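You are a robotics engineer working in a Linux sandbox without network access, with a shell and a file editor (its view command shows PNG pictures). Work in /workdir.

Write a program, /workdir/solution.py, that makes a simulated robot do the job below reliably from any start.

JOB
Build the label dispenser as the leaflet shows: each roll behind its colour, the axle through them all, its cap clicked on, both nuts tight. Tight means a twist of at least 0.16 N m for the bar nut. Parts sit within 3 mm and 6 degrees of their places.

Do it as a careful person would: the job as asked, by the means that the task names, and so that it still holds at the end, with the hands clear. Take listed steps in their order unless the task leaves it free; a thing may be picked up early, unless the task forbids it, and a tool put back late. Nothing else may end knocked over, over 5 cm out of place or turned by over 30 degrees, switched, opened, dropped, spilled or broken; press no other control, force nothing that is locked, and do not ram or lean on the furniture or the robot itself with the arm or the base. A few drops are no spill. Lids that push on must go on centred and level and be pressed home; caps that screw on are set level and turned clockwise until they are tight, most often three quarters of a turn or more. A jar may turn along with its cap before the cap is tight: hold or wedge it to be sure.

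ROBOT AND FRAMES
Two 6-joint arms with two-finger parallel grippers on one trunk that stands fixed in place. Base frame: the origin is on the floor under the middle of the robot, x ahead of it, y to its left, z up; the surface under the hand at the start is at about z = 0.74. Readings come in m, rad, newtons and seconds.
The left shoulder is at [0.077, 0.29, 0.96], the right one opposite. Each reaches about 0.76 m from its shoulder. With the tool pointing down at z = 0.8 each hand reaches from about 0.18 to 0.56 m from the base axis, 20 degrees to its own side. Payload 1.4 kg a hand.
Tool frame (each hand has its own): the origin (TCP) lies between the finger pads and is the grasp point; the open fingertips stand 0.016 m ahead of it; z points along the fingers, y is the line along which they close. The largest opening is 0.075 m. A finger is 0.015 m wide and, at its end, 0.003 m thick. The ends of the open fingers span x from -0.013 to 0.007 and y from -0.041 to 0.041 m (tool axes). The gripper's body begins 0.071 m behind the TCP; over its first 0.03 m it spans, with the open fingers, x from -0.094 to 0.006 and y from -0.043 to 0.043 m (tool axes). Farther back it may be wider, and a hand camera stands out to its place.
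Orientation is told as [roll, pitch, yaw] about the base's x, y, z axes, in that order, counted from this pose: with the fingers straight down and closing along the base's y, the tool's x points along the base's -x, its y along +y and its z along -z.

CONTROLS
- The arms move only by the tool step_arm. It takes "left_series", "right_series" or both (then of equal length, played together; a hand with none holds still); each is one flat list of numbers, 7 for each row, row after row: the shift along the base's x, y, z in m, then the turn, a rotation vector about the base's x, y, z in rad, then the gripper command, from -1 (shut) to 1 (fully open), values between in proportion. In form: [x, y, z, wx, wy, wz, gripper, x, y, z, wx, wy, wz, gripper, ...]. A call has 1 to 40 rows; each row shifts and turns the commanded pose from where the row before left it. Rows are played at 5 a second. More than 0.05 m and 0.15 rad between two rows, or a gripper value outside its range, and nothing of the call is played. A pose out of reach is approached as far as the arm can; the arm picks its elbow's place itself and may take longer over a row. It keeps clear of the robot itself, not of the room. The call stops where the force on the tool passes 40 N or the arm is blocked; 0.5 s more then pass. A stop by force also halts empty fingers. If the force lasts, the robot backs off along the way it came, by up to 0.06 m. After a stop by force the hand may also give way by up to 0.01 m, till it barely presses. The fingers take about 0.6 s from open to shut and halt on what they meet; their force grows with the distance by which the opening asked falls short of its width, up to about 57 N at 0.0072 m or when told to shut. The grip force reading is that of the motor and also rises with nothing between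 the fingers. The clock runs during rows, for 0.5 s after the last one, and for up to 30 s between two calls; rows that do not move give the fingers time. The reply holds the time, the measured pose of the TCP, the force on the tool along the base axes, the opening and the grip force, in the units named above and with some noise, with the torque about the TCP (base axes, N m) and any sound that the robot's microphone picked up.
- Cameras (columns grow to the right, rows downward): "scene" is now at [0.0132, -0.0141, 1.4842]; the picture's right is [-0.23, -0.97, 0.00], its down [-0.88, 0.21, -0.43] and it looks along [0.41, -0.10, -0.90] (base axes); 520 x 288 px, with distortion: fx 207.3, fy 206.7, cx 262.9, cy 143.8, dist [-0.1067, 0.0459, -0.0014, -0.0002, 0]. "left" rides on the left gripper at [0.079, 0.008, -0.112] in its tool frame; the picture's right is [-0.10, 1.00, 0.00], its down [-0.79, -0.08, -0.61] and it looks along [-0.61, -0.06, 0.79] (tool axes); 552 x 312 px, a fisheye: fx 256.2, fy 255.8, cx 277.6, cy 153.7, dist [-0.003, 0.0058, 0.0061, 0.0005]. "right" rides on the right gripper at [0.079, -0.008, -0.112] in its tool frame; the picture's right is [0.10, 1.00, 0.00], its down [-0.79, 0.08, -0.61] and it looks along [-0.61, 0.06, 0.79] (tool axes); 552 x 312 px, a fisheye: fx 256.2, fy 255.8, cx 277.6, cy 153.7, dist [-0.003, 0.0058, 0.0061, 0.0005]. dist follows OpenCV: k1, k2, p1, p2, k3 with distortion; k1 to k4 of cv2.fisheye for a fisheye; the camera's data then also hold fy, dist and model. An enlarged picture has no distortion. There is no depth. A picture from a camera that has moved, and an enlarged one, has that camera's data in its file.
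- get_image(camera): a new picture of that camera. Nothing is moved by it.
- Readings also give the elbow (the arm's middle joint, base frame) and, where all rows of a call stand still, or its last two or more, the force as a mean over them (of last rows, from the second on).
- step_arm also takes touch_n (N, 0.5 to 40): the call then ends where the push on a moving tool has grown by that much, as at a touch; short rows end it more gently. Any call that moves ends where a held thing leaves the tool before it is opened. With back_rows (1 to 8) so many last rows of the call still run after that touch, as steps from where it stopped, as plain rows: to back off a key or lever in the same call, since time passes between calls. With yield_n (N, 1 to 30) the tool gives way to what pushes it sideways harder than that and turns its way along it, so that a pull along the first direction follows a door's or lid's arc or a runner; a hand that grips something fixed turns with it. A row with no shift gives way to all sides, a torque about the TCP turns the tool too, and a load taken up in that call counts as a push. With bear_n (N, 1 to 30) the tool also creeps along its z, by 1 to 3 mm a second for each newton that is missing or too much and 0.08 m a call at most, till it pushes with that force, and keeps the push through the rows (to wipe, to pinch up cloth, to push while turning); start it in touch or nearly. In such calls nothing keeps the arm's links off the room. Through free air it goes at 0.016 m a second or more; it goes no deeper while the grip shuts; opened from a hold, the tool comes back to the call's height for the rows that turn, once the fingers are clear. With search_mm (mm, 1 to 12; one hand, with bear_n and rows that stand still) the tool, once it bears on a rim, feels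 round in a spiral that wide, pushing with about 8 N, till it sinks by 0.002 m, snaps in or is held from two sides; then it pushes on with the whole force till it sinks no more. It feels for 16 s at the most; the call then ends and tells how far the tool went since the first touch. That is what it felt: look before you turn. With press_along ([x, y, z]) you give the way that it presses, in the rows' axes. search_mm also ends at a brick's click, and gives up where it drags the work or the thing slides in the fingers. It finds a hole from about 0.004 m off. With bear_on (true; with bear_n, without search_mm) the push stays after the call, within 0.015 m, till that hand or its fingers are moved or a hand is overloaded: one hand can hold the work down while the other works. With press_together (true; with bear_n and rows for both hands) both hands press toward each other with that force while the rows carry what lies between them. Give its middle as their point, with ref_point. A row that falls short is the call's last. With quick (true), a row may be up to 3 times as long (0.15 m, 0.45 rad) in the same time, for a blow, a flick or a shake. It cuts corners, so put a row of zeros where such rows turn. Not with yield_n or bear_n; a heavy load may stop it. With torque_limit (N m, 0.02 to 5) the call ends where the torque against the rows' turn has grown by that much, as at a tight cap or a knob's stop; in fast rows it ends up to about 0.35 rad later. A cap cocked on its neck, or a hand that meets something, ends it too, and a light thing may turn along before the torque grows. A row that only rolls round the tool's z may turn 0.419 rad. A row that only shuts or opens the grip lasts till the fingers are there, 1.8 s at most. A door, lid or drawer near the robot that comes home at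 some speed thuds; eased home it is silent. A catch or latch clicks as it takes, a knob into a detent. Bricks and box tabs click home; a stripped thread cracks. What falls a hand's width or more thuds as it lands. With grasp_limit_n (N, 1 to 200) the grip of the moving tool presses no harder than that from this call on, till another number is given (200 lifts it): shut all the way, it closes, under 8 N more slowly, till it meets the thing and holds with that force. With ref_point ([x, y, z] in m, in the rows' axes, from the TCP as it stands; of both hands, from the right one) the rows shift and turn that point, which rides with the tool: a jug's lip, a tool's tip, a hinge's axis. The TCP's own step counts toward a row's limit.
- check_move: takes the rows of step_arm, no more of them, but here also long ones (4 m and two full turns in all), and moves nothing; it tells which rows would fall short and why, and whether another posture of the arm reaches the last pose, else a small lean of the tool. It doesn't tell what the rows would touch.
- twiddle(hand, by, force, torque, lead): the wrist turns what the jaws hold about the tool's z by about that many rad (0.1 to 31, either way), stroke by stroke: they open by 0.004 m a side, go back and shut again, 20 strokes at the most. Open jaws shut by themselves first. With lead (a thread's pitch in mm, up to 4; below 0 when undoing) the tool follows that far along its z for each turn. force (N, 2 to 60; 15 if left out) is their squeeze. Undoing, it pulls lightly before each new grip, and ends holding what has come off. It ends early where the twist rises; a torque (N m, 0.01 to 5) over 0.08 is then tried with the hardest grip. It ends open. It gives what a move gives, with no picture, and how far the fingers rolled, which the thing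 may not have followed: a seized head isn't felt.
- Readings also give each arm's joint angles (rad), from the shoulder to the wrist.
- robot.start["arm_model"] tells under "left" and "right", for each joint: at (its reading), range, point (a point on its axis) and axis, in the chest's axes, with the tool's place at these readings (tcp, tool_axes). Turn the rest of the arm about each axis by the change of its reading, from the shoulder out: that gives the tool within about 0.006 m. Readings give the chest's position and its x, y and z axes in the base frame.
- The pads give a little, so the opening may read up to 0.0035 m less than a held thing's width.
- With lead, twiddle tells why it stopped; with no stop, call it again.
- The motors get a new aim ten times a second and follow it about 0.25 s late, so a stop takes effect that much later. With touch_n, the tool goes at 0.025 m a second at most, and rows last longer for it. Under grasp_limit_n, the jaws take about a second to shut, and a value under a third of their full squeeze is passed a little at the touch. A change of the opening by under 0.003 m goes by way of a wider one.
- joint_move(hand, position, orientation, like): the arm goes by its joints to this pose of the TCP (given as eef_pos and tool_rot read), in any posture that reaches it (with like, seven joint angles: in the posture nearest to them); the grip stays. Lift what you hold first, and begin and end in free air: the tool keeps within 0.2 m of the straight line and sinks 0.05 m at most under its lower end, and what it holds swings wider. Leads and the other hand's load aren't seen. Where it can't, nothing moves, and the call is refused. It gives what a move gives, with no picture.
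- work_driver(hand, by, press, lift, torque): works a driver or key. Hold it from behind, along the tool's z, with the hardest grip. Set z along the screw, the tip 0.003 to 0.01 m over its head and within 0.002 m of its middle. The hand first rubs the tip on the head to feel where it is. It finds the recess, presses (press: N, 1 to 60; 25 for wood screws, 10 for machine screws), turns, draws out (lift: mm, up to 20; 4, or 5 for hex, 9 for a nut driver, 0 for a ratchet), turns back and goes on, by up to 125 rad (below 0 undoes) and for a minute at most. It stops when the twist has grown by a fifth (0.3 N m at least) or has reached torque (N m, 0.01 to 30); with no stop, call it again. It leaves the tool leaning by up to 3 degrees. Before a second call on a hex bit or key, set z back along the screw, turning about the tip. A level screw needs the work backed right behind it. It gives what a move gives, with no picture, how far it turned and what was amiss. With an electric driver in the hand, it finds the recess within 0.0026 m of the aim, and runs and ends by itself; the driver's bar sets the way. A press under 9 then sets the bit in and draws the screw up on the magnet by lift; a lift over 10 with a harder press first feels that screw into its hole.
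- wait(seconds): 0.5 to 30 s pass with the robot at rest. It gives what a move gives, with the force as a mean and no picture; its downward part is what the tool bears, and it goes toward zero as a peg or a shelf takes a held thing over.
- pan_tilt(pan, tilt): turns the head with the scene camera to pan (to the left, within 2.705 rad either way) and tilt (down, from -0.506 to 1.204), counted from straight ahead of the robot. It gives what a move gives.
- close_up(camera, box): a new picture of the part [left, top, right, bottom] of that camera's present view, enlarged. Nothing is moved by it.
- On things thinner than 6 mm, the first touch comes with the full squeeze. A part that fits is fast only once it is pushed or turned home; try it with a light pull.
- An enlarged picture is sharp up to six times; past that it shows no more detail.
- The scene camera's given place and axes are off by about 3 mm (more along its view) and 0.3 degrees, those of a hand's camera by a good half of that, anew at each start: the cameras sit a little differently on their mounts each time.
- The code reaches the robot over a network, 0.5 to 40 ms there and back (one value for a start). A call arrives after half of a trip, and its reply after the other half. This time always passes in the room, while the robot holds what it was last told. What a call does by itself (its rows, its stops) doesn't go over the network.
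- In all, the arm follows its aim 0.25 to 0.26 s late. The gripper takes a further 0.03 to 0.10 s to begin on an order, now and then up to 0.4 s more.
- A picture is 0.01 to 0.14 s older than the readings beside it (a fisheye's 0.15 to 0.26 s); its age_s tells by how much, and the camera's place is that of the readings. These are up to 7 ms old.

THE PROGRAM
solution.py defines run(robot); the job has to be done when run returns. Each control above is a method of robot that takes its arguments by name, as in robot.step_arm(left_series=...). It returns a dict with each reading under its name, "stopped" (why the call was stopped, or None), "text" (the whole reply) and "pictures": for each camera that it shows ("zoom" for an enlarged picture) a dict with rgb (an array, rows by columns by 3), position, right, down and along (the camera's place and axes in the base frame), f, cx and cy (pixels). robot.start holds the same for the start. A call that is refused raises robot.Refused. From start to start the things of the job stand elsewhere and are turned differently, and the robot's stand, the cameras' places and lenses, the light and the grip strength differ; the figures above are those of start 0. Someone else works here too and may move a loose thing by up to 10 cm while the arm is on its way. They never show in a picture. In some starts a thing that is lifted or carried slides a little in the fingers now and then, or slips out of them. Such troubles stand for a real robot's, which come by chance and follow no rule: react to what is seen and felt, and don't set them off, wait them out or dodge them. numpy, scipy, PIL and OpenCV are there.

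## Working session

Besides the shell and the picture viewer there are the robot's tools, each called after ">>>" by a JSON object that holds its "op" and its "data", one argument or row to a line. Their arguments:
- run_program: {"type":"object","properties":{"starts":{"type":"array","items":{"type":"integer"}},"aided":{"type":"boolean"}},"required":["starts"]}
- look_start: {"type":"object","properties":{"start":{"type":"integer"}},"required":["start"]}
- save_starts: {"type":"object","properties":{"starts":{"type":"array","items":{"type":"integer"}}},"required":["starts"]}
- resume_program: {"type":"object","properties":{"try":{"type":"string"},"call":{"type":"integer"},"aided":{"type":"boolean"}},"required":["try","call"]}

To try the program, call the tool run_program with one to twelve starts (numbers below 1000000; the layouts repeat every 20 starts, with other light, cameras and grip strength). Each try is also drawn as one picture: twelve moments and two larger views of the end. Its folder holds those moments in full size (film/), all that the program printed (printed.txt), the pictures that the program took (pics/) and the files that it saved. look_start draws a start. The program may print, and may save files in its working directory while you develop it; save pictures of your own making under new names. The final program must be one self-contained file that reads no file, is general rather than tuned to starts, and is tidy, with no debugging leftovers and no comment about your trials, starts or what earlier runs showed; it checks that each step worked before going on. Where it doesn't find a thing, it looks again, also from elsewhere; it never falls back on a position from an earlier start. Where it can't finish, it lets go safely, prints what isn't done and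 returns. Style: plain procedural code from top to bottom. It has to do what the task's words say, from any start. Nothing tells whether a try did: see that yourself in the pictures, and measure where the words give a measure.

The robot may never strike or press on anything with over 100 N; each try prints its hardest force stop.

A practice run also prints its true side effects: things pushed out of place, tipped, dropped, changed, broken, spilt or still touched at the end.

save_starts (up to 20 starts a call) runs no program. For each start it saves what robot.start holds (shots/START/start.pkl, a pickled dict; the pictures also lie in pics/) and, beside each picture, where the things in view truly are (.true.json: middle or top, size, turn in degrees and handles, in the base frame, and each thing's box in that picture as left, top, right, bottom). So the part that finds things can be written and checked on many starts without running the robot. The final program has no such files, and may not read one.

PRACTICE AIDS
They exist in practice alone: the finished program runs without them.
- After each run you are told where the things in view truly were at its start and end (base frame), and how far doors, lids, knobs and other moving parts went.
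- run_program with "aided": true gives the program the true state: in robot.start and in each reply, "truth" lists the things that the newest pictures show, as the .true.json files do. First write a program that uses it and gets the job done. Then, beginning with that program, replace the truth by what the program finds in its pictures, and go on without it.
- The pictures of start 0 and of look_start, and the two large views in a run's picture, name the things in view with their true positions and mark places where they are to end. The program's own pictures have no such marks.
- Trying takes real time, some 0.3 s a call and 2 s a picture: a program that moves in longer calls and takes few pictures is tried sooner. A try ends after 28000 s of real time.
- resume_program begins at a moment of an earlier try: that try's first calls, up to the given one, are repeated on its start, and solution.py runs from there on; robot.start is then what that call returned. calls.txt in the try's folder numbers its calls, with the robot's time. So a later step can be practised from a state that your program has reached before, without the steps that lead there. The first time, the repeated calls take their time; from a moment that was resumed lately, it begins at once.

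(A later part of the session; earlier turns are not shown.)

```bash
cd /workdir; cat src/g_planning.py src/k_job.py
```

```text
# ---------------------------------------------------------------- choosing grips

TRAVEL_HEIGHT = 0.075   # of the lowest carried point, over the base's top
CLEARANCE = 0.016       # by which the fingers open wider than a part
EASY_REACH = 0.35       # how far ahead the hands work best
PARK = {"left": pose((0.25, 0.48, 0.97), downward()), "right": pose((0.25, -0.48, 0.97), downward())}
OTHER = {"left": "right", "right": "left"}


def tip_at(point, rotation):
    """The tool pose that has the middle of the fingertips at a point."""
    return pose(point - rotation @ (FINGER_TIP * Z), rotation)


SYMMETRIES = {"bar": [spin @ flip for spin in spins(Z, 2) for flip in spins(Y, 2)], "plate": spins(Z, 2),
              "nut": spins(Z, 24), "cap": spins(Z, 24), "axle": spins(Y, 24), "roll": spins(Y, 24)}

# Turns of a part that the closing fingers bring about or put right by themselves.
LEEWAY = {"bar": [pose(rotation=turn(angle * Y)) for angle in (-0.2, -0.1, 0, 0.1, 0.2)]}

# Ways to grip: the cost, the tool's pose in the part's axes and the width between the fingers.
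GRIPS = {
    "bar": [(10 * abs(y), tip_at((0, y, 0.005 * abs(pitch) - 0.003), downward(np.pi / 2, pitch)), 0.016)
            for y in (0, -0.03, 0.03) for pitch in (0, -0.3, 0.3, -0.6, 0.5)],
    "plate": [(0, pose((0, 0, 0.016), downward(0, pitch)), 2 * PLATE_HALF) for pitch in np.arange(-4, 3) * 0.2],
    "roll": [(abs(pitch + 0.3), side @ tip_at((0, -0.0065 - 0.018 * pitch, -0.009), downward(np.pi / 2, pitch)),
              2 * ROLL_RADIUS) for side in spins(Z, 2) for pitch in (-0.15, -0.3, -0.45, -0.6)],
    "nut": [(cost, tip_at((0, 0, height), downward(0, pitch)), 0.024)
            for cost, height in ((0, 0.0064), (1.5, 0.0115)) for pitch in (0, -0.25, -0.5, -0.75)],
    "cap": [(0, tip_at((-0.006 * pitch, 0, 0.005 * abs(pitch) - 0.007), downward(0, pitch)), 0.024)
            for pitch in (0, -0.4, -0.75, -0.85, 0.5, 0.56)]
    + [(1, tip_at((0, 0, 0.002), downward(0, pitch)), 0.024) for pitch in (0, -0.3)],
    "axle": [(0.2 * (yaw < 0), pose((0, y, 0.007), downward(yaw, pitch)), 0.01)
             for y, yaw in ((-0.042, np.pi / 2), (-0.028, -np.pi / 2)) for pitch in (-0.7, -0.5, -0.3, 0, 0.25)],
    "knob": [(0, tip_at((0, KNOB_LENGTH / 2 - AXLE_HALF - 0.001, -0.005), downward(yaw, pitch)), 0.024)
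             for yaw, pitch in ((np.pi / 2, -0.75), (-np.pi / 2, -0.2), (-np.pi / 2, 0), (-np.pi / 2, 0.3))]}


def grips_all_round(middle, depths, width, yaw=0.0):
    """Grips across a round part from every pitch, with the fingertips at some depths past its middle."""
    rotations = [downward(yaw, pitch) for pitch in np.arange(-15, 16) * 0.2]
    return [(index, tip_at(middle * Z + depth * rotation[:, 2], rotation), width)
            for index, depth in enumerate(depths) for rotation in rotations]


def grips_on_faces(middle, depth, width):
    """Grips on the top and the underside of a part that lies on its side."""
    return [(1, tip_at(middle * Z + depth * X, downward(np.pi / 2, 0, roll)), width) for roll in (-np.pi / 2, np.pi / 2)]


# Grips on a part that has fallen over, and the ways in which a hand may lean to set it upright.
RESCUE_GRIPS = {"nut": grips_all_round(0.011, (0.004, 0.0015), 0.024) + grips_on_faces(0.0085, 0.002, NUT_HEIGHT),
                "cap": grips_all_round(0, (0.004, 0.0015), 0.024) + grips_on_faces(0, 0.002, 2 * CAP_HALF),
                "roll": grips_all_round(0, (0.004,), 2 * ROLL_RADIUS, np.pi / 2),
                "bar": GRIPS["bar"] + grips_on_faces(0, 0.002, BAR_HEIGHT)}
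LEANS = [downward(0, pitch) for pitch in np.arange(-6, 5) * 0.13] + [downward(0, 0, roll) for roll in (-0.85, 0.85)]


def hand_solids(hand, tool, opening):
    """Kind and pose of the fingers, their heels, the body and the camera of a hand, and the margin of each."""
    fingers = [(f"finger {side}", tool @ pose(side * opening / 2 * Y), 0.001) for side in (-1, 1)]
    camera = tool @ FRAMES[hand + " camera"]["local"]
    return fingers + [("heels", tool, 0.008), ("hand", tool, 0.008), ("camera", camera, 0.008)]


def collides(hand, tool, opening, name):
    """Whether a hand would touch the table or anything but the named part, at a pose or just over it."""
    base = where("base")
    table = base[2, 3] - BASE_HEIGHT
    things = obstacles(name) + [(kind, base @ at) for kind, at in ROBOT["stands"]] + [("trunk", pose())]
    if name and FRAMES[name]["parent"] not in HANDS:
        lowest = corners_of(name)[:, 2].min()
        things += [("board", base)] * int(lowest < table - BOARD_HEIGHT / 2)
        table = min(table, lowest)
    for lift in (0, 0.015, 0.035):
        for kind, place, margin in hand_solids(hand, shifted(tool, lift * Z), opening):
            points = apply(place, SHAPES[kind]["points"])
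            if points[:, 2].min() < table + (0.018 if kind in ("hand", "camera") else margin):
                return True
            for other_kind, other_place in things:
                relative = inverse(other_place) @ place
                if pokes(kind, other_kind, relative, margin) or pokes(other_kind, kind, inverse(relative), margin):
                    return True
    return False


def room_for(hand, goals):
    """The least room that a joint has left, at some poses and over the first."""
    room = np.inf
    for goal in (*goals, shifted(goals[0], 0.1 * Z)):
        room = min(room, reading_for(hand, goal)[2]) if room > 0 else room
    return room


def easiest(hand, options, is_free):
    """Of (cost, tool poses, choice), the cost and choice of one that is cheap, free and well within reach."""
    best = np.inf, None
    for cost, goals, choice in sorted(options, key=lambda option: option[0]):
        if cost >= best[0]:
            break
        room = room_for(hand, goals)
        cost += 3 * max(0.45 - room, 0)
        if room > 0.1 and cost < best[0] and all(map(is_free, goals)):
            best = cost, choice
    return best


def hold_at(hand, name, places, grip, opening, like, onward=0.0):
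    """The cost and the best of the equivalent poses of a part, for a grip of a hand."""
    options, push = [], onward * where("base")[:3, 1]
    for place, symmetry in itertools.product(places, SYMMETRIES[FRAMES[name]["kind"]]):
        tool = place @ symmetry @ grip
        tilt = angle_between(tool[:3, 2], -Z)
        if tilt < 1.2:
            swing = np.linalg.norm(difference(tool, like)[3:])
            tools = [tool, shifted(tool, push)] if onward else [tool]
            options.append((tilt ** 2 + 0.2 * swing, tools, place @ symmetry))
    return easiest(hand, options, lambda tool: not collides(hand, tool, opening, name))


def plan_carry(name, start, end, grips, hands=HANDS, onward=0.0):
    """The best way for one hand to take a part from one pose to another, and onward along the slots."""
    best = {"cost": np.inf}
    starts = [start @ leeway for leeway in LEEWAY.get(FRAMES[name]["kind"], [pose()])]
    for hand, (cost, grip, width) in itertools.product([hand for hand in hands if not ARMS[hand]["holds"]], grips):
        cost += sum(used[0] == hand and used[1] is grip for used in FRAMES[name]["grips used"])
        more, first = hold_at(hand, name, starts, grip, width + CLEARANCE / 2, PARK[hand])
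        if cost + more < best["cost"]:
            rest, last = hold_at(hand, name, [end], grip, width, first @ grip, onward)
            if cost + more + rest < best["cost"]:
                best = {"cost": cost + more + rest, "hand": hand, "grip": grip, "width": width,
                        "start": first, "end": inverse(where("base")) @ last}
    return best


def plan_route(name, seat, relays, grips, hands, onward):
    """The best way to a seat of the base or to a relay where the part can be gripped anew, or None."""
    base = where("base")
    best = plan_carry(name, where(name), base @ seat, grips, hands, onward)
    least = best["cost"]
    for relay in relays:
        if least < 2.5:
            break
        rest = plan_carry(name, base @ relay, base @ seat, grips, hands, onward)["cost"]
        if rest + 1 < least:
            first = plan_carry(name, where(name), base @ relay, GRIPS[FRAMES[name]["kind"]])
            if first["cost"] + rest + 1 < least:
                best, least = {**first, "relay": True}, first["cost"] + rest + 1
    return best if least < np.inf else None


def tilt_of(name, rotation):
    """By how much a part that is turned this way leans from upright."""
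    return min(angle_between(rotation @ symmetry[:3, 2], Z) for symmetry in SYMMETRIES[FRAMES[name]["kind"]])


def open_spots(name):
    """A few spots of the board, near a part and within easy reach, that have room for it and the fingers."""
    kind, now, base = FRAMES[name]["kind"], where(name), where("base")
    things = obstacles(name) + [(other, base @ at) for other, at in ROBOT["stands"]]
    grid = apply(base, box(np.arange(BOARD_FRONT + 0.03, BOARD_BACK - 0.02, 0.02),
                           np.arange(0.03 - BOARD_HALF, BOARD_HALF - 0.02, 0.02), (-BASE_HEIGHT,)))
    spots = []
    for spot in sorted(grid, key=lambda spot: np.hypot(spot[0] - EASY_REACH, (spot[1] - now[1, 3]) / 2)):
        place = pose(spot, now[:3, :3])
        if (len(spots) < 5 and all(np.linalg.norm(spot - other) > 0.05 for other in spots)
                and not any(pokes(kind, other, inverse(at) @ place, 0.025) for other, at in things)):
            spots.append(spot)
    return spots


def plan_turn(name):
    """The best way to set a part that has fallen down on an open spot, as nearly upright as the hand can."""
    kind, best = FRAMES[name]["kind"], {"cost": np.inf}
    spots = open_spots(name)
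    for hand, (cost, grip, width) in itertools.product(HANDS, RESCUE_GRIPS.get(kind, [])):
        rotations = [lean @ grip[:3, :3].T for lean in LEANS]
        costs = [cost + 4 * max(tilt_of(name, rotation), 0.2) for rotation in rotations]
        if ARMS[hand]["holds"] or min(costs) > best["cost"]:
            continue
        more, first = hold_at(hand, name, [where(name)], grip, width + CLEARANCE / 2, PARK[hand])
        options = []
        for (worth, rotation), spot, spin in itertools.product(zip(costs, rotations), spots, spins(Z, 12)):
            end = pose(spot - (SHAPES[kind]["points"] @ rotation[2]).min() * Z, spin[:3, :3] @ rotation)
            if worth + more < best["cost"]:
                effort = np.linalg.norm(difference(end, first) * (2, 2, 2, 0.1, 0.1, 0.1))
                options.append((worth + more + effort, [end @ grip], end))
        total, end = easiest(hand, options, lambda tool: not collides(hand, tool, width + CLEARANCE, name))
        if total < best["cost"]:
            best = {"cost": total, "hand": hand, "grip": grip, "width": width, "start": first, "spot": end}
    if best["cost"] == np.inf:
        raise Trouble(f"no hand can take the {name} to its place")
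    return best


# ---------------------------------------------------------------- the whole job

def withdraw():
    """After trouble: frees the hands from the dispenser and lifts them, with any loose part that they hold."""
    along = where("base")[:3, 1]
    for hand, arm in ARMS.items():
        if arm["holds"] == "cap" and np.linalg.norm(where("cap", "base")[:3, 3] - CAP_SEAT[:3, 3]) < 0.022:
            shift_hand(hand, 0.025 * along, 0.005)
        elif arm["holds"] == "axle" and is_threaded() and axle_at() > SLOTS[-1][1, 3] - 0.01:
            let_go(hand)
        elif arm["holds"] == "axle" and is_threaded():
            shift_hand(hand, (SLOTS[-1][1, 3] - AXLE_HALF - 0.015 - axle_at()) * along, 0.005)
        elif not arm["holds"] and arm["opening"] == 0:
            set_opening(hand, arm["gap"] + 0.012)
        rise(hand)


def put_back():
    """Sets down whatever a hand holds, where it was picked up."""
    for hand, arm in ARMS.items():
        if arm["holds"]:
            set_down(hand, arm["picked"])


def persist(step, *details):
    """Does a step; after trouble it withdraws and tries again, every second time with a new grip."""
    for tries_left in range(5, -1, -1):
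        try:
            if tries_left < 5:
                withdraw()
            if tries_left in (1, 3):
                put_back()
            return step(*details)
        except (Trouble, ROBOT["robot"].Refused) as trouble:
            if not tries_left:
                raise
            print(f"Trying again: {trouble}.")


def nearest_first(names):
    """Sorts like parts by their distance from the base."""
    return sorted(names, key=lambda name: np.linalg.norm(where(name, "base")[:3, 3]))


def steps():
    """The leaflet's steps in their order: what each is called, its function and its details."""
    plates = zip(nearest_first(END_PLATES) + nearest_first(DIVIDERS), [SLOTS[k] for k in (6, 0, 5, 4, 3, 2, 1)])
    stands = [where(name, "base") for name in ROLLS if not FRAMES[name]["lost"]]
    return ([("guide bar", put_in, "bar", BAR_SEAT)]
            + [(hand + " nut", screw_on, name, hand) for name, hand in zip(nearest_first(NUTS), HANDS)]
            + [(name, put_in, name, slot, SLOTS) for name, slot in plates]
            + [(name, put_in, name, CRADLES[ROLLS.index(name)], stands + CRADLES) for name in nearest_first(ROLLS)]
            + [("axle", push_axle_home), ("cap", click_cap)])


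def stand_down():
    withdraw()
    put_back()
    park()


def run(robot):
    set_up(robot)
    to_do = [("the whole job",)]
    try:
        survey()
        to_do = steps()
        while to_do:
            persist(*to_do[0][1:])
            to_do.pop(0)
    except (Trouble, robot.Refused) as trouble:
        print(f"Giving up: {trouble}.")
    try:
        stand_down()
    except (Trouble, robot.Refused) as trouble:
        print(f"The hands are not parked: {trouble}.")
    print("Not done: " + ", ".join(step[0] for step in to_do) + "." if to_do else "The dispenser is built.")
```

```bash
cd /workdir; for s in 3 6 8; do echo == $s; grep -E "DROP|FOUND|INSPECT|HELD|turn |rouble|FAILED" runs/029_start$s/log.txt | cut -c1-230 | head -30; cat runs/029_start$s/printed.txt | tail -12 | cut -c1-200; done
```

```text
== 3
DROP bar [136.8   -1.93  45.87   1.03  -6.55  -0.09]
   INSPECT bar True [ 134.24   31.23    3.14   -1.02 -102.43    0.9 ] tilt 78 {'share': np.float64(0.6666666666666666), 'count': 366, 'surprise': np.float64(0.9145214731365002)} fit 113 49.3
FOUND bar [ 463.51   32.56  775.12   -1.   -102.43    0.92] {'centre': [0.468, -0.001, 0.765], 'yaw': -90.0, 'tilt': 0, 'foot_top_z': [0.759, 0.771]}
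>> plan_turn bar
   turn left 8.25 0.012 tilt 78 -> 90 from [460.58  32.84 788.39   8.83 -10.69 -89.66] to [462.17  -9.54 851.89 -19.47 -33.73 -57.79] 2.2
   INSPECT bar True [ 125.83    6.06   22.56    2.69 -118.25   -1.53] tilt 62 {'share': np.float64(0.8395061728395061), 'count': 324, 'surprise': np.float64(1.1344618478800446)} fit 142 36.8
FOUND bar [ 455.73    7.32  793.16    2.7  -118.25   -1.52] {'centre': [0.468, -0.001, 0.765], 'yaw': -90.0, 'tilt': 0, 'foot_top_z': [0.759, 0.771]}
>> plan_turn bar
   turn left 7.99 0.012 tilt 62 -> 90 from [449.29   6.71 805.13  24.09 -20.16 -87.29] to [462.79  -9.61 850.52 -19.47 -33.73 -57.79] 6.9
   INSPECT bar True [ 130.24    3.77   11.34   -0.23 -106.75    0.25] tilt 73 {'share': np.float64(0.787012987012987), 'count': 385, 'surprise': np.float64(2.079974151158733)} fit 171 46.1
FOUND bar [ 460.31    5.02  781.62   -0.22 -106.75    0.26] {'centre': [0.468, -0.001, 0.765], 'yaw': -90.0, 'tilt': 0, 'foot_top_z': [0.759, 0.771]}
>> plan_turn bar
   turn left 8.43 0.012 tilt 73 -> 90 from [456.39   5.08 794.64  12.92 -13.37 -89.27] to [462.96  -9.62 850.2  -19.47 -33.73 -57.79] 5.6
   INSPECT bar False [ 134.92  -31.27   -1.34    2.06 -107.39   -1.03] tilt 73 {'share': np.float64(0.4164705882352941), 'count': 425, 'surprise': np.float64(5.52310442782901)} fit 202 44.8
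   INSPECT bar True [132.15  -6.7    5.83  -0.86  68.32  -1.07] tilt 68 {'share': np.float64(0.7840531561461794), 'count': 301, 'surprise': np.float64(0.5832144637447816)} fit 237 58.7
FOUND bar [462.19  -5.46 776.12  -0.87  68.32  -1.06] {'centre': [0.468, -0.001, 0.765], 'yaw': -90.0, 'tilt': 0, 'foot_top_z': [0.759, 0.771]}
>> plan_turn bar
   turn right 8.14 0.012 tilt 68 -> 90 from [457.17  -5.15 788.75 -18.01 -15.99  88.7 ] to [461.2  -20.13 836.6    7.8  -29.1   29.31] 4.2
   INSPECT bar True [179.94  12.07  -3.26  -0.11  59.52  -0.28] tilt 60 {'share': np.float64(0.8259493670886076), 'count': 316, 'surprise': np.float64(1.9795228674984873)} fit 272 45.3
FOUND bar [509.92  13.08 767.12  -0.1   59.52  -0.29] {'centre': [0.522, 0.001, 0.746], 'yaw': -90.0, 'tilt': 180, 'foot_top_z': [0.74, 0.752]}
>> plan_turn bar
   turn left 8.12 0.012 tilt 60 -> 90 from [500.99  13.17 782.29  23.68 -24.1  -87.8 ] to [461.65  -7.75 853.49 -19.47 -33.73 -57.79] 4.2
   INSPECT bar True [191.38   3.14 -20.51   0.38  51.96   0.6 ] tilt 52 {'share': np.float64(0.9063545150501672), 'count': 299, 'surprise': np.float64(1.5362887012895552)} fit 298 45.0
FOUND bar [521.25   4.22 750.07   0.38  51.96   0.6 ] {'centre': [0.522, 0.001, 0.746], 'yaw': -90.0, 'tilt': 180, 'foot_top_z': [0.74, 0.752]}
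>> plan_turn bar
   turn right 8.28 0.012 tilt 52 -> 90 from [512.87   4.06 760.78 -29.25 -30.32  86.53] to [461.01 -20.29 836.89   7.8  -29.1   29.31] 4.8
PRINT BAR FAILED the bar needs another grip
Trying again: the bar is not between the fingers.
Trying again: the bar is not between the fingers.
Trying again: the bar is not between the fingers.
Trying again: the bar is not between the fingers.
Trying again: the bar is not between the fingers.
BAR FAILED the bar needs another grip
== 6
DROP bar [132.48  -4.11  47.92   2.69 -13.25  -0.81]
   INSPECT bar True [131.77  -3.42  -6.85   0.04   0.25  -0.13] tilt 0 {'share': np.float64(0.7221006564551422), 'count': 457, 'surprise': np.float64(0.589541276239966)} fit 132 49.4
FOUND bar [ 558.28 -106.68  766.85    0.04    0.25   -0.59] {'centre': [0.564, -0.103, 0.765], 'yaw': -90.0, 'tilt': 0, 'foot_top_z': [0.759, 0.771]}
DROP bar [127.74  -2.39  52.55   1.27 -13.28   0.33]
   INSPECT bar True [ 133.15   -3.81  -10.47    1.43 -126.38   -0.14] tilt 54 {'share': np.float64(0.713527851458886), 'count': 377, 'surprise': np.float64(2.026904797737813)} fit 159 53.6
FOUND bar [ 559.49 -107.09  763.44    0.91 -126.38   -0.4 ] {'centre': [0.559, -0.103, 0.765], 'yaw': -89.0, 'tilt': 0, 'foot_top_z': [0.759, 0.771]}
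>> plan_turn bar
   turn right 8.22 0.012 tilt 54 -> 90 from [ 551.42 -107.28  774.39  -27.91  -29.11   86.98] to [ 556.1  -125.43  853.84    9.75  -36.38   28.93] 3.7
   INSPECT bar True [ 122.53   36.87   10.57    2.54 -116.63   -1.1 ] tilt 63 {'share': np.float64(0.6194029850746269), 'count': 268, 'surprise': np.float64(1.2021237637245106)} fit 192 45.4
FOUND bar [ 549.18  -66.33  784.5     2.06 -116.64   -1.4 ] {'centre': [0.559, -0.103, 0.765], 'yaw': -89.0, 'tilt': 0, 'foot_top_z': [0.759, 0.771]}
>> plan_turn bar
   turn right 8.07 0.012 tilt 63 -> 90 from [541.29 -66.97 800.22 -19.3  -22.54  88.61] to [554.3  -86.65 857.04   9.75 -36.38  28.93] 3.1
   INSPECT bar True [ 131.33   -3.91   -8.43    0.43 -125.44    0.34] tilt 55 {'share': np.float64(0.6494845360824743), 'count': 388, 'surprise': np.float64(2.427401919203297)} fit 222 50.3
FOUND bar [ 557.49 -107.16  765.79   -0.09 -125.45    0.07] {'centre': [0.559, -0.103, 0.765], 'yaw': -89.0, 'tilt': 0, 'foot_top_z': [0.759, 0.771]}
>> plan_turn bar
   turn right 8.2 0.012 tilt 55 -> 90 from [ 549.61 -107.14  776.87  -27.83  -27.68   86.84] to [ 555.92 -125.42  854.14    9.75  -36.38   28.93] 5.0
   INSPECT bar True [ 119.26  -21.8    19.19    2.14 -105.5    -0.63] tilt 74 {'share': np.float64(0.8006535947712419), 'count': 306, 'surprise': np.float64(1.5132588152519342)} fit 256 51.8
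FOUND bar [ 545.46 -125.05  793.02    1.69 -105.51   -0.97] {'centre': [0.559, -0.103, 0.765], 'yaw': -89.0, 'tilt': 0, 'foot_top_z': [0.759, 0.771]}
>> plan_turn bar
   turn right 8.33 0.012 tilt 74 -> 90 from [ 541.82 -125.45  806.12  -10.91  -13.48   89.83] to [ 555.93 -145.51  853.75    9.75  -36.38   28.93] 2.8
   INSPECT bar True [ 122.92   -9.35    5.85   -3.52 -106.93    2.34] tilt 73 {'share': np.float64(0.6797583081570997), 'count': 331, 'surprise': np.float64(1.7681782792390428)} fit 285 46.0
FOUND bar [ 549.23 -112.62  779.64   -3.98 -106.91    2.  ] {'centre': [0.559, -0.103, 0.765], 'yaw': -89.0, 'tilt': 0, 'foot_top_z': [0.759, 0.771]}
>> plan_turn bar
   turn right 8.62 0.012 tilt 73 -> 90 from [ 545.28 -111.73  792.62  -16.13  -10.41   88.04] to [ 556.11 -125.5   853.7     9.75  -36.38   28.93] 2.6
   INSPECT bar True [ 118.69   -9.5    17.08   -1.35 -108.66    1.41] tilt 71 {'share': np.float64(0.8713235294117647), 'count': 272, 'surprise': np.float64(0.953263742184471)} fit 319 43.0
FOUND bar [ 545.09 -112.58  790.72   -1.8  -108.65    1.09] {'centre': [0.559, -0.103, 0.765], 'yaw': -89.0, 'tilt': 0, 'foot_top_z': [0.759, 0.771]}
>> plan_turn bar
   turn right 8.33 0.012 tilt 71 -> 90 from [ 540.75 -112.16  803.6   -16.01  -13.25   88.69] to [ 556.21 -125.35  853.56    9.75  -36.38   28.93] 2.4
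PRINT BAR FAILED the bar is not between the fingers
Trying again: the bar is not where it was.
Trying again: the bar is not where it was.
Trying again: the bar is not where it was.
Trying again: the bar is not between the fingers.
Trying again: the bar is not between the fingers.
BAR FAILED the bar is not between the fingers
== 8
DROP bar [141.59   1.42  50.09   2.74 -13.73  -0.47]
   INSPECT bar True [141.89  -0.3   -7.95  -0.26  -0.34  -0.63] tilt 0 {'share': np.float64(0.683982683982684), 'count': 462, 'surprise': np.float64(0.409274990512873)} fit 135 53.9
FOUND bar [ 517.87 -146.72  759.97   -0.26   -0.34   -0.75] {'centre': [0.523, -0.15, 0.765], 'yaw': -91.0, 'tilt': 0, 'foot_top_z': [0.759, 0.771]}
DROP bar [143.     0.07  56.32   0.13  -5.59  -0.91]
   INSPECT bar True [137.78  17.52  12.09   0.08  72.96  -2.68] tilt 73 {'share': np.float64(0.8318318318318318), 'count': 333, 'surprise': np.float64(1.1363197120459425)} fit 162 50.3
FOUND bar [ 514.07 -129.06  779.5     0.17   72.96   -2.79] {'centre': [0.525, -0.152, 0.765], 'yaw': -91.0, 'tilt': 0, 'foot_top_z': [0.759, 0.771]}
>> plan_turn bar
   turn right 7.82 0.012 tilt 73 -> 90 from [ 510.1  -128.58  792.5   -14.66  -11.94   87.31] to [ 507.45 -127.96  833.72    7.8   -29.1    29.31] 3.2
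   INSPECT bar True [137.13  -0.1   11.17   1.56  61.62  -0.38] tilt 62 {'share': np.float64(0.7735849056603774), 'count': 318, 'surprise': np.float64(2.696097971627235)} fit 193 56.1
FOUND bar [ 513.76 -146.7   777.89    1.62   61.62   -0.49] {'centre': [0.525, -0.152, 0.765], 'yaw': -91.0, 'tilt': 0, 'foot_top_z': [0.759, 0.771]}
>> plan_turn bar
   turn right 7.99 0.012 tilt 62 -> 90 from [ 507.3  -146.79  789.85  -21.57  -22.77   86.56] to [ 507.78 -147.98  833.03    7.8   -29.1    29.31] 3.7
   INSPECT bar True [139.43 -18.43   5.72   1.06  70.92  -0.92] tilt 71 {'share': np.float64(0.5863095238095238), 'count': 336, 'surprise': np.float64(1.401878808631443)} fit 224 50.6
FOUND bar [ 515.9  -165.05  772.58    1.14   70.92   -1.03] {'centre': [0.525, -0.152, 0.765], 'yaw': -91.0, 'tilt': 0, 'foot_top_z': [0.759, 0.771]}
>> plan_turn bar
   turn right 7.86 0.012 tilt 71 -> 90 from [ 511.46 -165.01  785.43  -14.86  -14.97   87.65] to [ 507.62 -167.99  833.16    7.8   -29.1    29.31] 2.8
   INSPECT bar True [141.1   -1.23   3.59   0.84  60.11  -1.17] tilt 60 {'share': np.float64(0.6695156695156695), 'count': 351, 'surprise': np.float64(1.467277633091296)} fit 255 50.6
FOUND bar [ 517.98 -147.65  769.84    0.88   60.11   -1.25] {'centre': [0.525, -0.152, 0.765], 'yaw': -91.0, 'tilt': 0, 'foot_top_z': [0.759, 0.771]}
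>> plan_turn bar
   turn right 8.03 0.012 tilt 60 -> 90 from [ 511.21 -147.51  781.63  -23.54  -23.15   86.32] to [ 508.03 -147.79  832.56    7.8   -29.1    29.31] 3.0
   INSPECT bar True [148.26   0.72  -5.16   0.7   58.67  -1.43] tilt 59 {'share': np.float64(0.7106741573033708), 'count': 356, 'surprise': np.float64(0.7140205852608352)} fit 288 44.6
FOUND bar [ 525.03 -145.65  761.31    0.74   58.67   -1.51] {'centre': [0.528, -0.152, 0.765], 'yaw': -91.0, 'tilt': 0, 'foot_top_z': [0.759, 0.771]}
>> plan_turn bar
   turn right 8.07 0.012 tilt 59 -> 90 from [ 517.96 -145.43  772.92  -24.87  -24.05   86.02] to [ 507.92 -147.73  832.77    7.8   -29.1    29.31] 2.8
   INSPECT bar True [148.71  -5.35  -5.24   0.69 -15.91  -0.97] tilt 16 {'share': np.float64(0.6710963455149501), 'count': 301, 'surprise': np.float64(2.342929997222325)} fit 328 41.8
FOUND bar [ 525.47 -151.67  761.19    0.68  -15.91   -1.04] {'centre': [0.528, -0.152, 0.765], 'yaw': -91.0, 'tilt': 0, 'foot_top_z': [0.759, 0.771]}
DROP bar [149.9   -3.21  58.48  -1.85  -8.35  -2.08]
   INSPECT bar True [175.9   -3.61 -12.06   0.28 -48.18  -0.07] tilt 48 {'share': np.float64(0.74), 'count': 450, 'surprise': np.float64(2.1633927496884784)} fit 358 36.9
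FOUND bar [ 552.6  -150.28  754.41    0.24  -48.18   -0.16] {'centre': [0.558, -0.153, 0.746], 'yaw': -90.0, 'tilt': 180, 'foot_top_z': [0.74, 0.752]}
>> plan_turn bar
Trying again: the bar is not between the fingers.
Trying again: the bar is not between the fingers.
Trying again: the bar is not between the fingers.
Trying again: the bar is not between the fingers.
Trying again: the bar is not between the fingers.
Trying again: no hand can take the bar to its place.
Trying again: no hand can take the bar to its place.
Trying again: no hand can take the bar to its place.
Trying again: no hand can take the bar to its place.
Trying again: no hand can take the bar to its place.
BAR FAILED no hand can take the bar to its place
```

```bash
cd /workdir; cat src/d_vision.py
```

```text
# ---------------------------------------------------------------- pictures and outlines

DIRECTIONS = 8


def lens_pixels(camera, points):
    """Where points appear in a camera's whole picture."""
    lens = ROBOT["lenses"][camera]
    x, y, z = apply(inverse(where(camera + " camera")), points).T
    radius = np.hypot(x, y) + 1e-9
    if lens["model"] == "fisheye":
        bent = np.arctan2(radius, z)
    else:
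        slope = np.minimum(radius / np.maximum(z, 1e-3), 1.6)
        bent = slope * (1 + lens["dist"][0] * slope ** 2 + lens["dist"][1] * slope ** 4)
    return np.c_[x, y] * (lens["f"] * bent / radius)[:, None] + (lens["cx"], lens["cy"])


def greenness(image):
    return 2 * image[..., 1] - image[..., 0] - image[..., 2]


def mat_pixels(image):
    """Where the green mat fills the neighbourhood of a pixel: its lines and shadows belong to no part."""
    image = cv2.medianBlur(image, 5)
    green = greenness(image)
    mat = (green > 0.14) & (green < 0.5) & (np.abs(image[..., 0] - image[..., 2]) < 0.25)
    mat &= green > 0.72 * np.median(green[mat] if mat.any() else 0)
    return cv2.erode(cv2.dilate(np.uint8(mat), np.ones((3, 3))), np.ones((9, 9))) > 0


def prepare(camera, picture):
    """A view: the picture, with the nearest edge pixel of each direction for every pixel."""
    image = cv2.GaussianBlur(np.log(picture["rgb"].astype(np.float32) + 30), (0, 0), 0.8)
    green = cv2.GaussianBlur(greenness(image), (0, 0), 0.8)
    gradients = [cv2.Sobel(np.dstack([image, green]), cv2.CV_32F, *order) * 250 for order in ((1, 0), (0, 1))]
    channel = np.hypot(*gradients).argmax(2)[..., None]
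    across, down = [np.take_along_axis(gradient, channel, 2)[..., 0] for gradient in gradients]
    mat = mat_pixels(image)
    edges = (cv2.Canny(across.astype(np.int16), down.astype(np.int16), 35, 70, L2gradient=True) > 0) & ~mat
    direction = np.arctan2(down, across) * DIRECTIONS / np.pi
    nearest = np.full((DIRECTIONS, *edges.shape, 2), -999, np.int16)
    for index in range(DIRECTIONS):
        mask = edges & (np.abs((direction - index + DIRECTIONS / 2) % DIRECTIONS - DIRECTIONS / 2) < 0.9)
        if mask.any():
            labels = cv2.distanceTransformWithLabels(np.uint8(~mask), cv2.DIST_L2, 5,
                                                     labelType=cv2.DIST_LABEL_PIXEL)[1]
            nearest[index] = np.argwhere(mask)[:, ::-1].astype(np.int16)[labels - 1]
    hsv = cv2.cvtColor(picture["rgb"].astype(np.float32) / 255, cv2.COLOR_RGB2HSV)
    return {"camera": camera + " camera", "rgb": picture["rgb"], "hsv": hsv, "nearest": nearest,
            "image": np.dstack([np.exp(0.5 * image), 6 * green]), "mat": mat, "f": picture["f"],
            "centre": np.array([picture["cx"], picture["cy"]]), "size": np.array(edges.shape[::-1])}


def pixel_box(camera, points, margin):
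    """The corners of the part of a camera's picture that covers the points and a margin round them."""
    points = np.reshape(points, (-1, 1, 3)) + box(*[(-margin, margin)] * 3)
    pixels = lens_pixels(camera, points.reshape(-1, 3))
    size = np.array(ROBOT["lenses"][camera]["rgb"].shape[1::-1])
    low = np.clip(pixels.min(0), 0, size - 40)
    return low, np.clip(pixels.max(0), low + 40, size)


def enlarge(camera, low, high):
    reply = ROBOT["robot"].close_up(camera=camera, box=[int(value) for value in (*low, *high)])
    picture = reply["pictures"]["zoom"]
    if camera in HANDS:
        ARMS[camera]["read"] = camera_pose(picture) @ inverse(FRAMES[camera + " camera"]["local"])
    return picture


def look(camera, points, margin=0.01):
    """An enlarged view that covers the points, with a margin in metres round them."""
    return prepare(camera, enlarge(camera, *pixel_box(camera, points, margin)))


def stitch(pictures, points):
    """One view of the points, put together from enlarged pictures of the scene camera."""
    focus = 850.0
    seen = apply(inverse(where("scene camera")), points)
    pixels = focus * np.clip(seen[:, :2] / seen[:, 2:], -1.3, 1.3)
    size = np.ptp(pixels, axis=0).astype(int)
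    total, weight = np.zeros((size[1], size[0], 3), np.float32), np.full((size[1], size[0], 1), 1e-6, np.float32)
    for picture in pictures:
        scale = focus / picture["f"]
        shift = -pixels.min(0) - scale * np.array([picture["cx"], picture["cy"]])
        warp = np.c_[scale * np.eye(2), shift]
        share = np.outer(*map(np.bartlett, picture["rgb"].shape[:2]))
        share = cv2.warpAffine(share, warp, size)[..., None]
        total += share * cv2.warpAffine(picture["rgb"], warp, size, flags=cv2.INTER_CUBIC)
        weight += share
    centre = -pixels.min(0)
    return prepare("scene", {"rgb": np.uint8(total / weight), "f": focus, "cx": centre[0], "cy": centre[1]})


def overview(points):
    """A sharp view of a wide area from the scene camera."""
    low, high = pixel_box("scene", points, 0)
    tile = np.minimum((140, 78), high - low)
    starts = [np.linspace(first, last, int(np.ceil((last - first) / (0.8 * length))) + 1)
              for first, last, length in zip(low, high - tile, tile)]
    return stitch([enlarge("scene", start, start + tile) for start in itertools.product(*starts)], points)


def project(view, points):
    """Pixels of points that are given in the camera's axes."""
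    return view["centre"] + view["f"] * points[..., :2] / np.maximum(points[..., 2:], 1e-3)


def inside(view, pixels, border=3):
    return ((pixels > border) & (pixels < view["size"] - 1 - border)).all(-1)


def behind(planes, eye, points, grow):
    """Which points a convex solid, grown by a margin, hides from the eye."""
    start = planes[:, :3] @ eye + planes[:, 3] - grow
    fall = start - (points @ planes[:, :3].T + planes[:, 3] - grow)
    crossing = start / np.where(np.abs(fall) < 1e-12, 1e-12, fall)
    enter = np.where(fall >= 0, crossing, 0).max(1, initial=0)
    return enter < np.where(fall < 0, crossing, 1).min(1, initial=1)


def behind_arm(hand, eye, points):
    """Which points the links of an arm hide from the eye."""
    joints = chain(hand, ARMS[hand]["angles"])[2]
    links = [np.linspace(joints[k], joints[k + 1], count) for k, count in ((1, 8), (2, 8), (3, 3))]
    centres, rays = np.vstack(links) - eye, points - eye
    along = np.clip(rays @ centres.T / (rays ** 2).sum(1)[:, None], 0, 1)
    return (np.linalg.norm(along[..., None] * rays[:, None] - centres, axis=2) < 0.045).any(1)


def all_poses(mean):
    """The pose of every frame."""
    poses = {name: frame(name, mean)[0] for name in ("room", *HANDS)}
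    while len(poses) < len(FRAMES) + 3:
        for name, entry in FRAMES.items():
            if name not in poses and entry["parent"] in poses:
                error = mean[entry["states"]]
                poses[name] = poses[entry["parent"]] @ entry["local"] @ pose(error[:3], turn(error[3:]))
    return poses


def unhidden(camera, points, poses, own=None):
    """Which points a camera sees past the parts, hands and arms."""
    eye = poses[camera][:3, 3]
    hidden = np.zeros(len(points), bool)
    for name, entry in FRAMES.items():
        if name not in poses or entry["lost"] and name != own:
            continue
        into = inverse(poses[name])
        local_eye, local_points = apply(into, eye), apply(into, points)
        for planes in SHAPES[entry["kind"]]["planes"]:
            hidden |= behind(planes, local_eye, local_points, -0.0002 if name == own else 0.0003)
    if camera == "scene camera" and "left" in poses:
        hidden |= behind_arm("left", eye, points) | behind_arm("right", eye, points)
    return ~hidden


def outline(name, eye, focus):
    """A part's edges and, for an eye in the part's axes, the outlines of round faces that show wide enough."""
    model = SHAPES[FRAMES[name]["kind"]]
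    edges = [model["edges"]]
    for matrix, radius, start, end in model["rounds"]:
        x, y, _ = apply(inverse(matrix), eye)
        if 1.5 < np.hypot(x, y) / radius < focus / 6:
            for side in (-1, 1):
                angle = np.arctan2(y, x) + side * np.arccos(radius / np.hypot(x, y))
                ends = [(radius * np.cos(angle), radius * np.sin(angle), z) for z in (start, end)]
                edges.append(placed(matrix, polyline(ends, 0.002 if end - start < 0.05 else 0.003)))
    return np.vstack(edges)


def inner_twins(edges, pixels, normals):
    """Which samples lie just inside another edge, too near it to be told apart in the picture."""
    outward = normals * np.sign(((pixels - pixels.sum(0) / max(len(pixels), 1)) * normals).sum(1))[:, None]
    ahead = outward @ pixels.T - (outward * pixels).sum(1)[:, None]
    first, second = np.nonzero((ahead > 0) & (ahead < 3) & (np.abs(edges[:, 3:] @ edges[:, 3:].T) > 0.995))
    apart = edges[second, :3] - edges[first, :3]
    along = np.abs((apart * edges[first, 3:]).sum(1))
    twins = (along < 0.0025) & (np.linalg.norm(apart, axis=1) > along + 0.0015)
    return np.isin(np.arange(len(edges)), first[twins])


def direction_index(normals):
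    return np.round(np.arctan2(normals[:, 1], normals[:, 0]) * DIRECTIONS / np.pi).astype(int) % DIRECTIONS


def row_and_column(view, pixels):
    """Indices into a picture, for pixels of any shape (..., 2)."""
    column, row = np.moveaxis(np.clip(np.round(pixels), 0, view["size"] - 1).astype(int), -1, 0)
    return row, column


def visible_edges(view, name, poses):
    """Point, pixel and normal in the picture of each edge sample that a view should show."""
    camera, part = poses[view["camera"]], poses[name]
    edges = placed(part, outline(name, apply(inverse(part), camera[:3, 3]), view["f"]))
    seen = placed(inverse(camera), edges)
    pixels = project(view, seen[:, :3])
    along = project(view, seen[:, :3] + 1e-4 * seen[:, 3:]) - pixels
    keep = inside(view, pixels) & (seen[:, 2] > 0.03)
    keep &= np.linalg.norm(along, axis=1) * seen[:, 2] > 2e-5 * view["f"]
    keep[keep] = unhidden(view["camera"], edges[keep, :3], poses, name)
    normals = unit(along[:, ::-1] * (-1, 1) + 1e-12)
    keep[keep] = ~inner_twins(edges[keep], pixels[keep], normals[keep])
    cells = np.c_[pixels // 4, direction_index(normals)]
    keep = np.flatnonzero(keep)[np.sort(np.unique(cells[keep], axis=0, return_index=True)[1])]
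    return edges[keep, :3], pixels[keep], normals[keep]


def expected_edges(view, name, poses):
    """Pixel, normal and the pixel's change with the part's twist, for each visible edge sample."""
    points, pixels, normals = visible_edges(view, name, poses)
    camera = poses[view["camera"]]
    seen = apply(inverse(camera), points)
    slopes = camera[:3, :2].T - (seen[:, :2] / seen[:, 2:])[..., None] * camera[:3, 2]
    slopes *= (view["f"] / seen[:, 2])[:, None, None]
    change = np.concatenate([slopes, np.cross(points[:, None], slopes)], axis=2)
    return pixels, normals, change


def nearest_edges(view, pixels, normals):
    """For pixels of any shape (..., samples, 2): the way to the nearest edge of the same direction."""
    return view["nearest"][(direction_index(normals), *row_and_column(view, pixels))] - pixels


def fine_edges(view, pixels, normals, reach):
    """The distance along each normal to the edge there, to a fraction of a pixel, or NaN."""
    steps = np.arange(-reach - 1.5, reach + 1.6, 0.5)
    profile = 0
    for aside in (-1.5, 0, 1.5):
        grid = (pixels + aside * normals[:, ::-1] * (-1, 1))[:, None] + steps[:, None] * normals[:, None]
        profile = profile + cv2.remap(view["image"], grid.astype(np.float32), None, cv2.INTER_LINEAR,
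                                      borderMode=cv2.BORDER_REPLICATE) / 3
    contrast = np.linalg.norm(profile[:, 4:] - profile[:, :-4], axis=2)
    before, middle, after, steps = contrast[:, :-2], contrast[:, 1:-1], contrast[:, 2:], steps[3:-3]
    peaks = (middle >= before) & (middle > after) & (middle > 0.35)
    best = np.argmax(peaks * np.sqrt(middle) * np.exp(-(steps / reach) ** 2), axis=1)
    before, middle, after = [values[np.arange(len(best)), best] for values in (before, middle, after)]
    offsets = steps[best] + 0.25 * (before - after) / np.minimum(before - 2 * middle + after, -1e-6)
    on_mat = view["mat"][row_and_column(view, pixels + offsets[:, None] * normals)]
    return np.where(peaks.any(1) & ~on_mat, offsets, np.nan)


def search_outline(views, expected, changes):
    """Tries many poses from the prior, slides each onto the nearest edges, and returns the best."""
    every = [slice(None, None, 1 + len(pixels) // 160) for pixels, _, _ in expected]
    size = changes[0].shape[2]
    spread = max(np.sqrt(np.mean(np.square(change).sum((1, 2)))) for change in changes if len(change))
    guesses = ROBOT["random"].normal(size=(int(np.clip(spread * 12, 30, 300)), size)) * 1.2
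    guesses[0] = 0
    for width in np.geomspace(np.clip(spread / 2, 2, 10), 1.2, 9):
        information, pull, score = np.eye(size), -guesses, -0.3 * np.square(guesses).sum(1)
        for view, (pixels, normals, _), change, some in zip(views, expected, changes, every):
            pixels, normals, change = pixels[some], normals[some], change[some]
            ways = nearest_edges(view, pixels + np.einsum("nij,gj->gni", change, guesses), normals)
            weights = 1 / (1 + np.square(ways).sum(2) / width ** 2) ** 2
            slopes = np.einsum("ni,nij->nj", normals, change)
            information = information + (weights[..., None] * slopes).transpose(0, 2, 1) @ slopes / width ** 2
            pull = pull + (weights * (ways * normals).sum(2)) @ slopes / width ** 2
            score = score + np.sqrt(weights).sum(1)
        best = guesses[np.argmax(score)]
        guesses = guesses + np.linalg.solve(information, pull[..., None])[..., 0]
    return best


def fit(name, views, least=0.5):
    """Fits a part's outline to the views and updates the filter; tells the share of it that is found, or 0."""
    mean, cov = BELIEF["mean"], BELIEF["cov"]
    relative = np.vstack([frame(name, mean)[1] - frame(view["camera"], mean)[1] for view in views])
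    variances, axes = np.linalg.eigh(relative @ cov @ relative.T)
    axes = axes[:, variances > 1e-12] / np.sqrt(variances[variances > 1e-12])
    gain = cov @ relative.T @ axes
    motions = (relative @ gain).reshape(len(views), 6, -1)
    guess = np.zeros(gain.shape[1])
    for reach in (None, 4, 2.5, 2):
        poses = all_poses(mean + gain @ guess)
        expected = [expected_edges(view, name, poses) for view in views]
        changes = [change @ motion for (_, _, change), motion in zip(expected, motions)]
        if sum(map(len, changes)) < 15:
            return 0.0
        if reach is None:
            guess = search_outline(views, expected, changes)
            continue
        offsets, slopes, weights = [], [], []
        for view, (pixels, normals, _), change in zip(views, expected, changes):
            if len(pixels):
                offsets.append(fine_edges(view, pixels, normals, reach))
                slopes.append(np.einsum("ni,nij->nj", normals, change))
                weights.append(np.full(len(pixels), min(1.0, 60 / len(pixels))))
        offsets, slopes, weights = np.concatenate(offsets), np.vstack(slopes), np.concatenate(weights)
        found, offsets = ~np.isnan(offsets), np.nan_to_num(offsets)
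        step = np.zeros_like(guess)
        for _ in range(4):
            trust = weights * found / (1 + np.square((offsets - slopes @ step) / (0.3 * reach)))
            information = np.eye(len(guess)) + (slopes.T * trust) @ slopes
            step = np.linalg.solve(information, slopes.T @ (trust * offsets) - guess)
        guess = guess + step
    share = np.mean(found & (np.abs(offsets - slopes @ step) < 1.0))
    FRAMES[name]["match"] = {"share": share, "count": len(found), "surprise": np.linalg.norm(guess)}
    if share < least or np.linalg.norm(guess) > 7:
        return 0.0
    BELIEF["mean"] = mean + gain @ guess
    BELIEF["cov"] = cov - gain @ (np.eye(len(guess)) - np.linalg.inv(information)) @ gain.T
    return share


def refit(name, views, modes, scales=(1, 3), least=0.5):
    """Fits a part that may have moved by multiples of some twists; a wider move must match clearly better."""
    states, before = np.ix_(FRAMES[name]["states"], FRAMES[name]["states"]), dict(BELIEF)
    best, outcome = 0.0, before
    for index, scale in enumerate(scales):
        BELIEF.update(mean=before["mean"], cov=before["cov"].copy())
        BELIEF["cov"][states] += scale ** 2 * modes.T @ modes
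        score = fit(name, views, least) - 0.07 * index
        if score > best:
            best, outcome = score, dict(BELIEF)
        if best > 0.75:
            break
    BELIEF.update(outcome)
    return best > 0


def corners_of(name):
    return apply(where(name), np.vstack(SHAPES[FRAMES[name]["kind"]]["corners"]))
```

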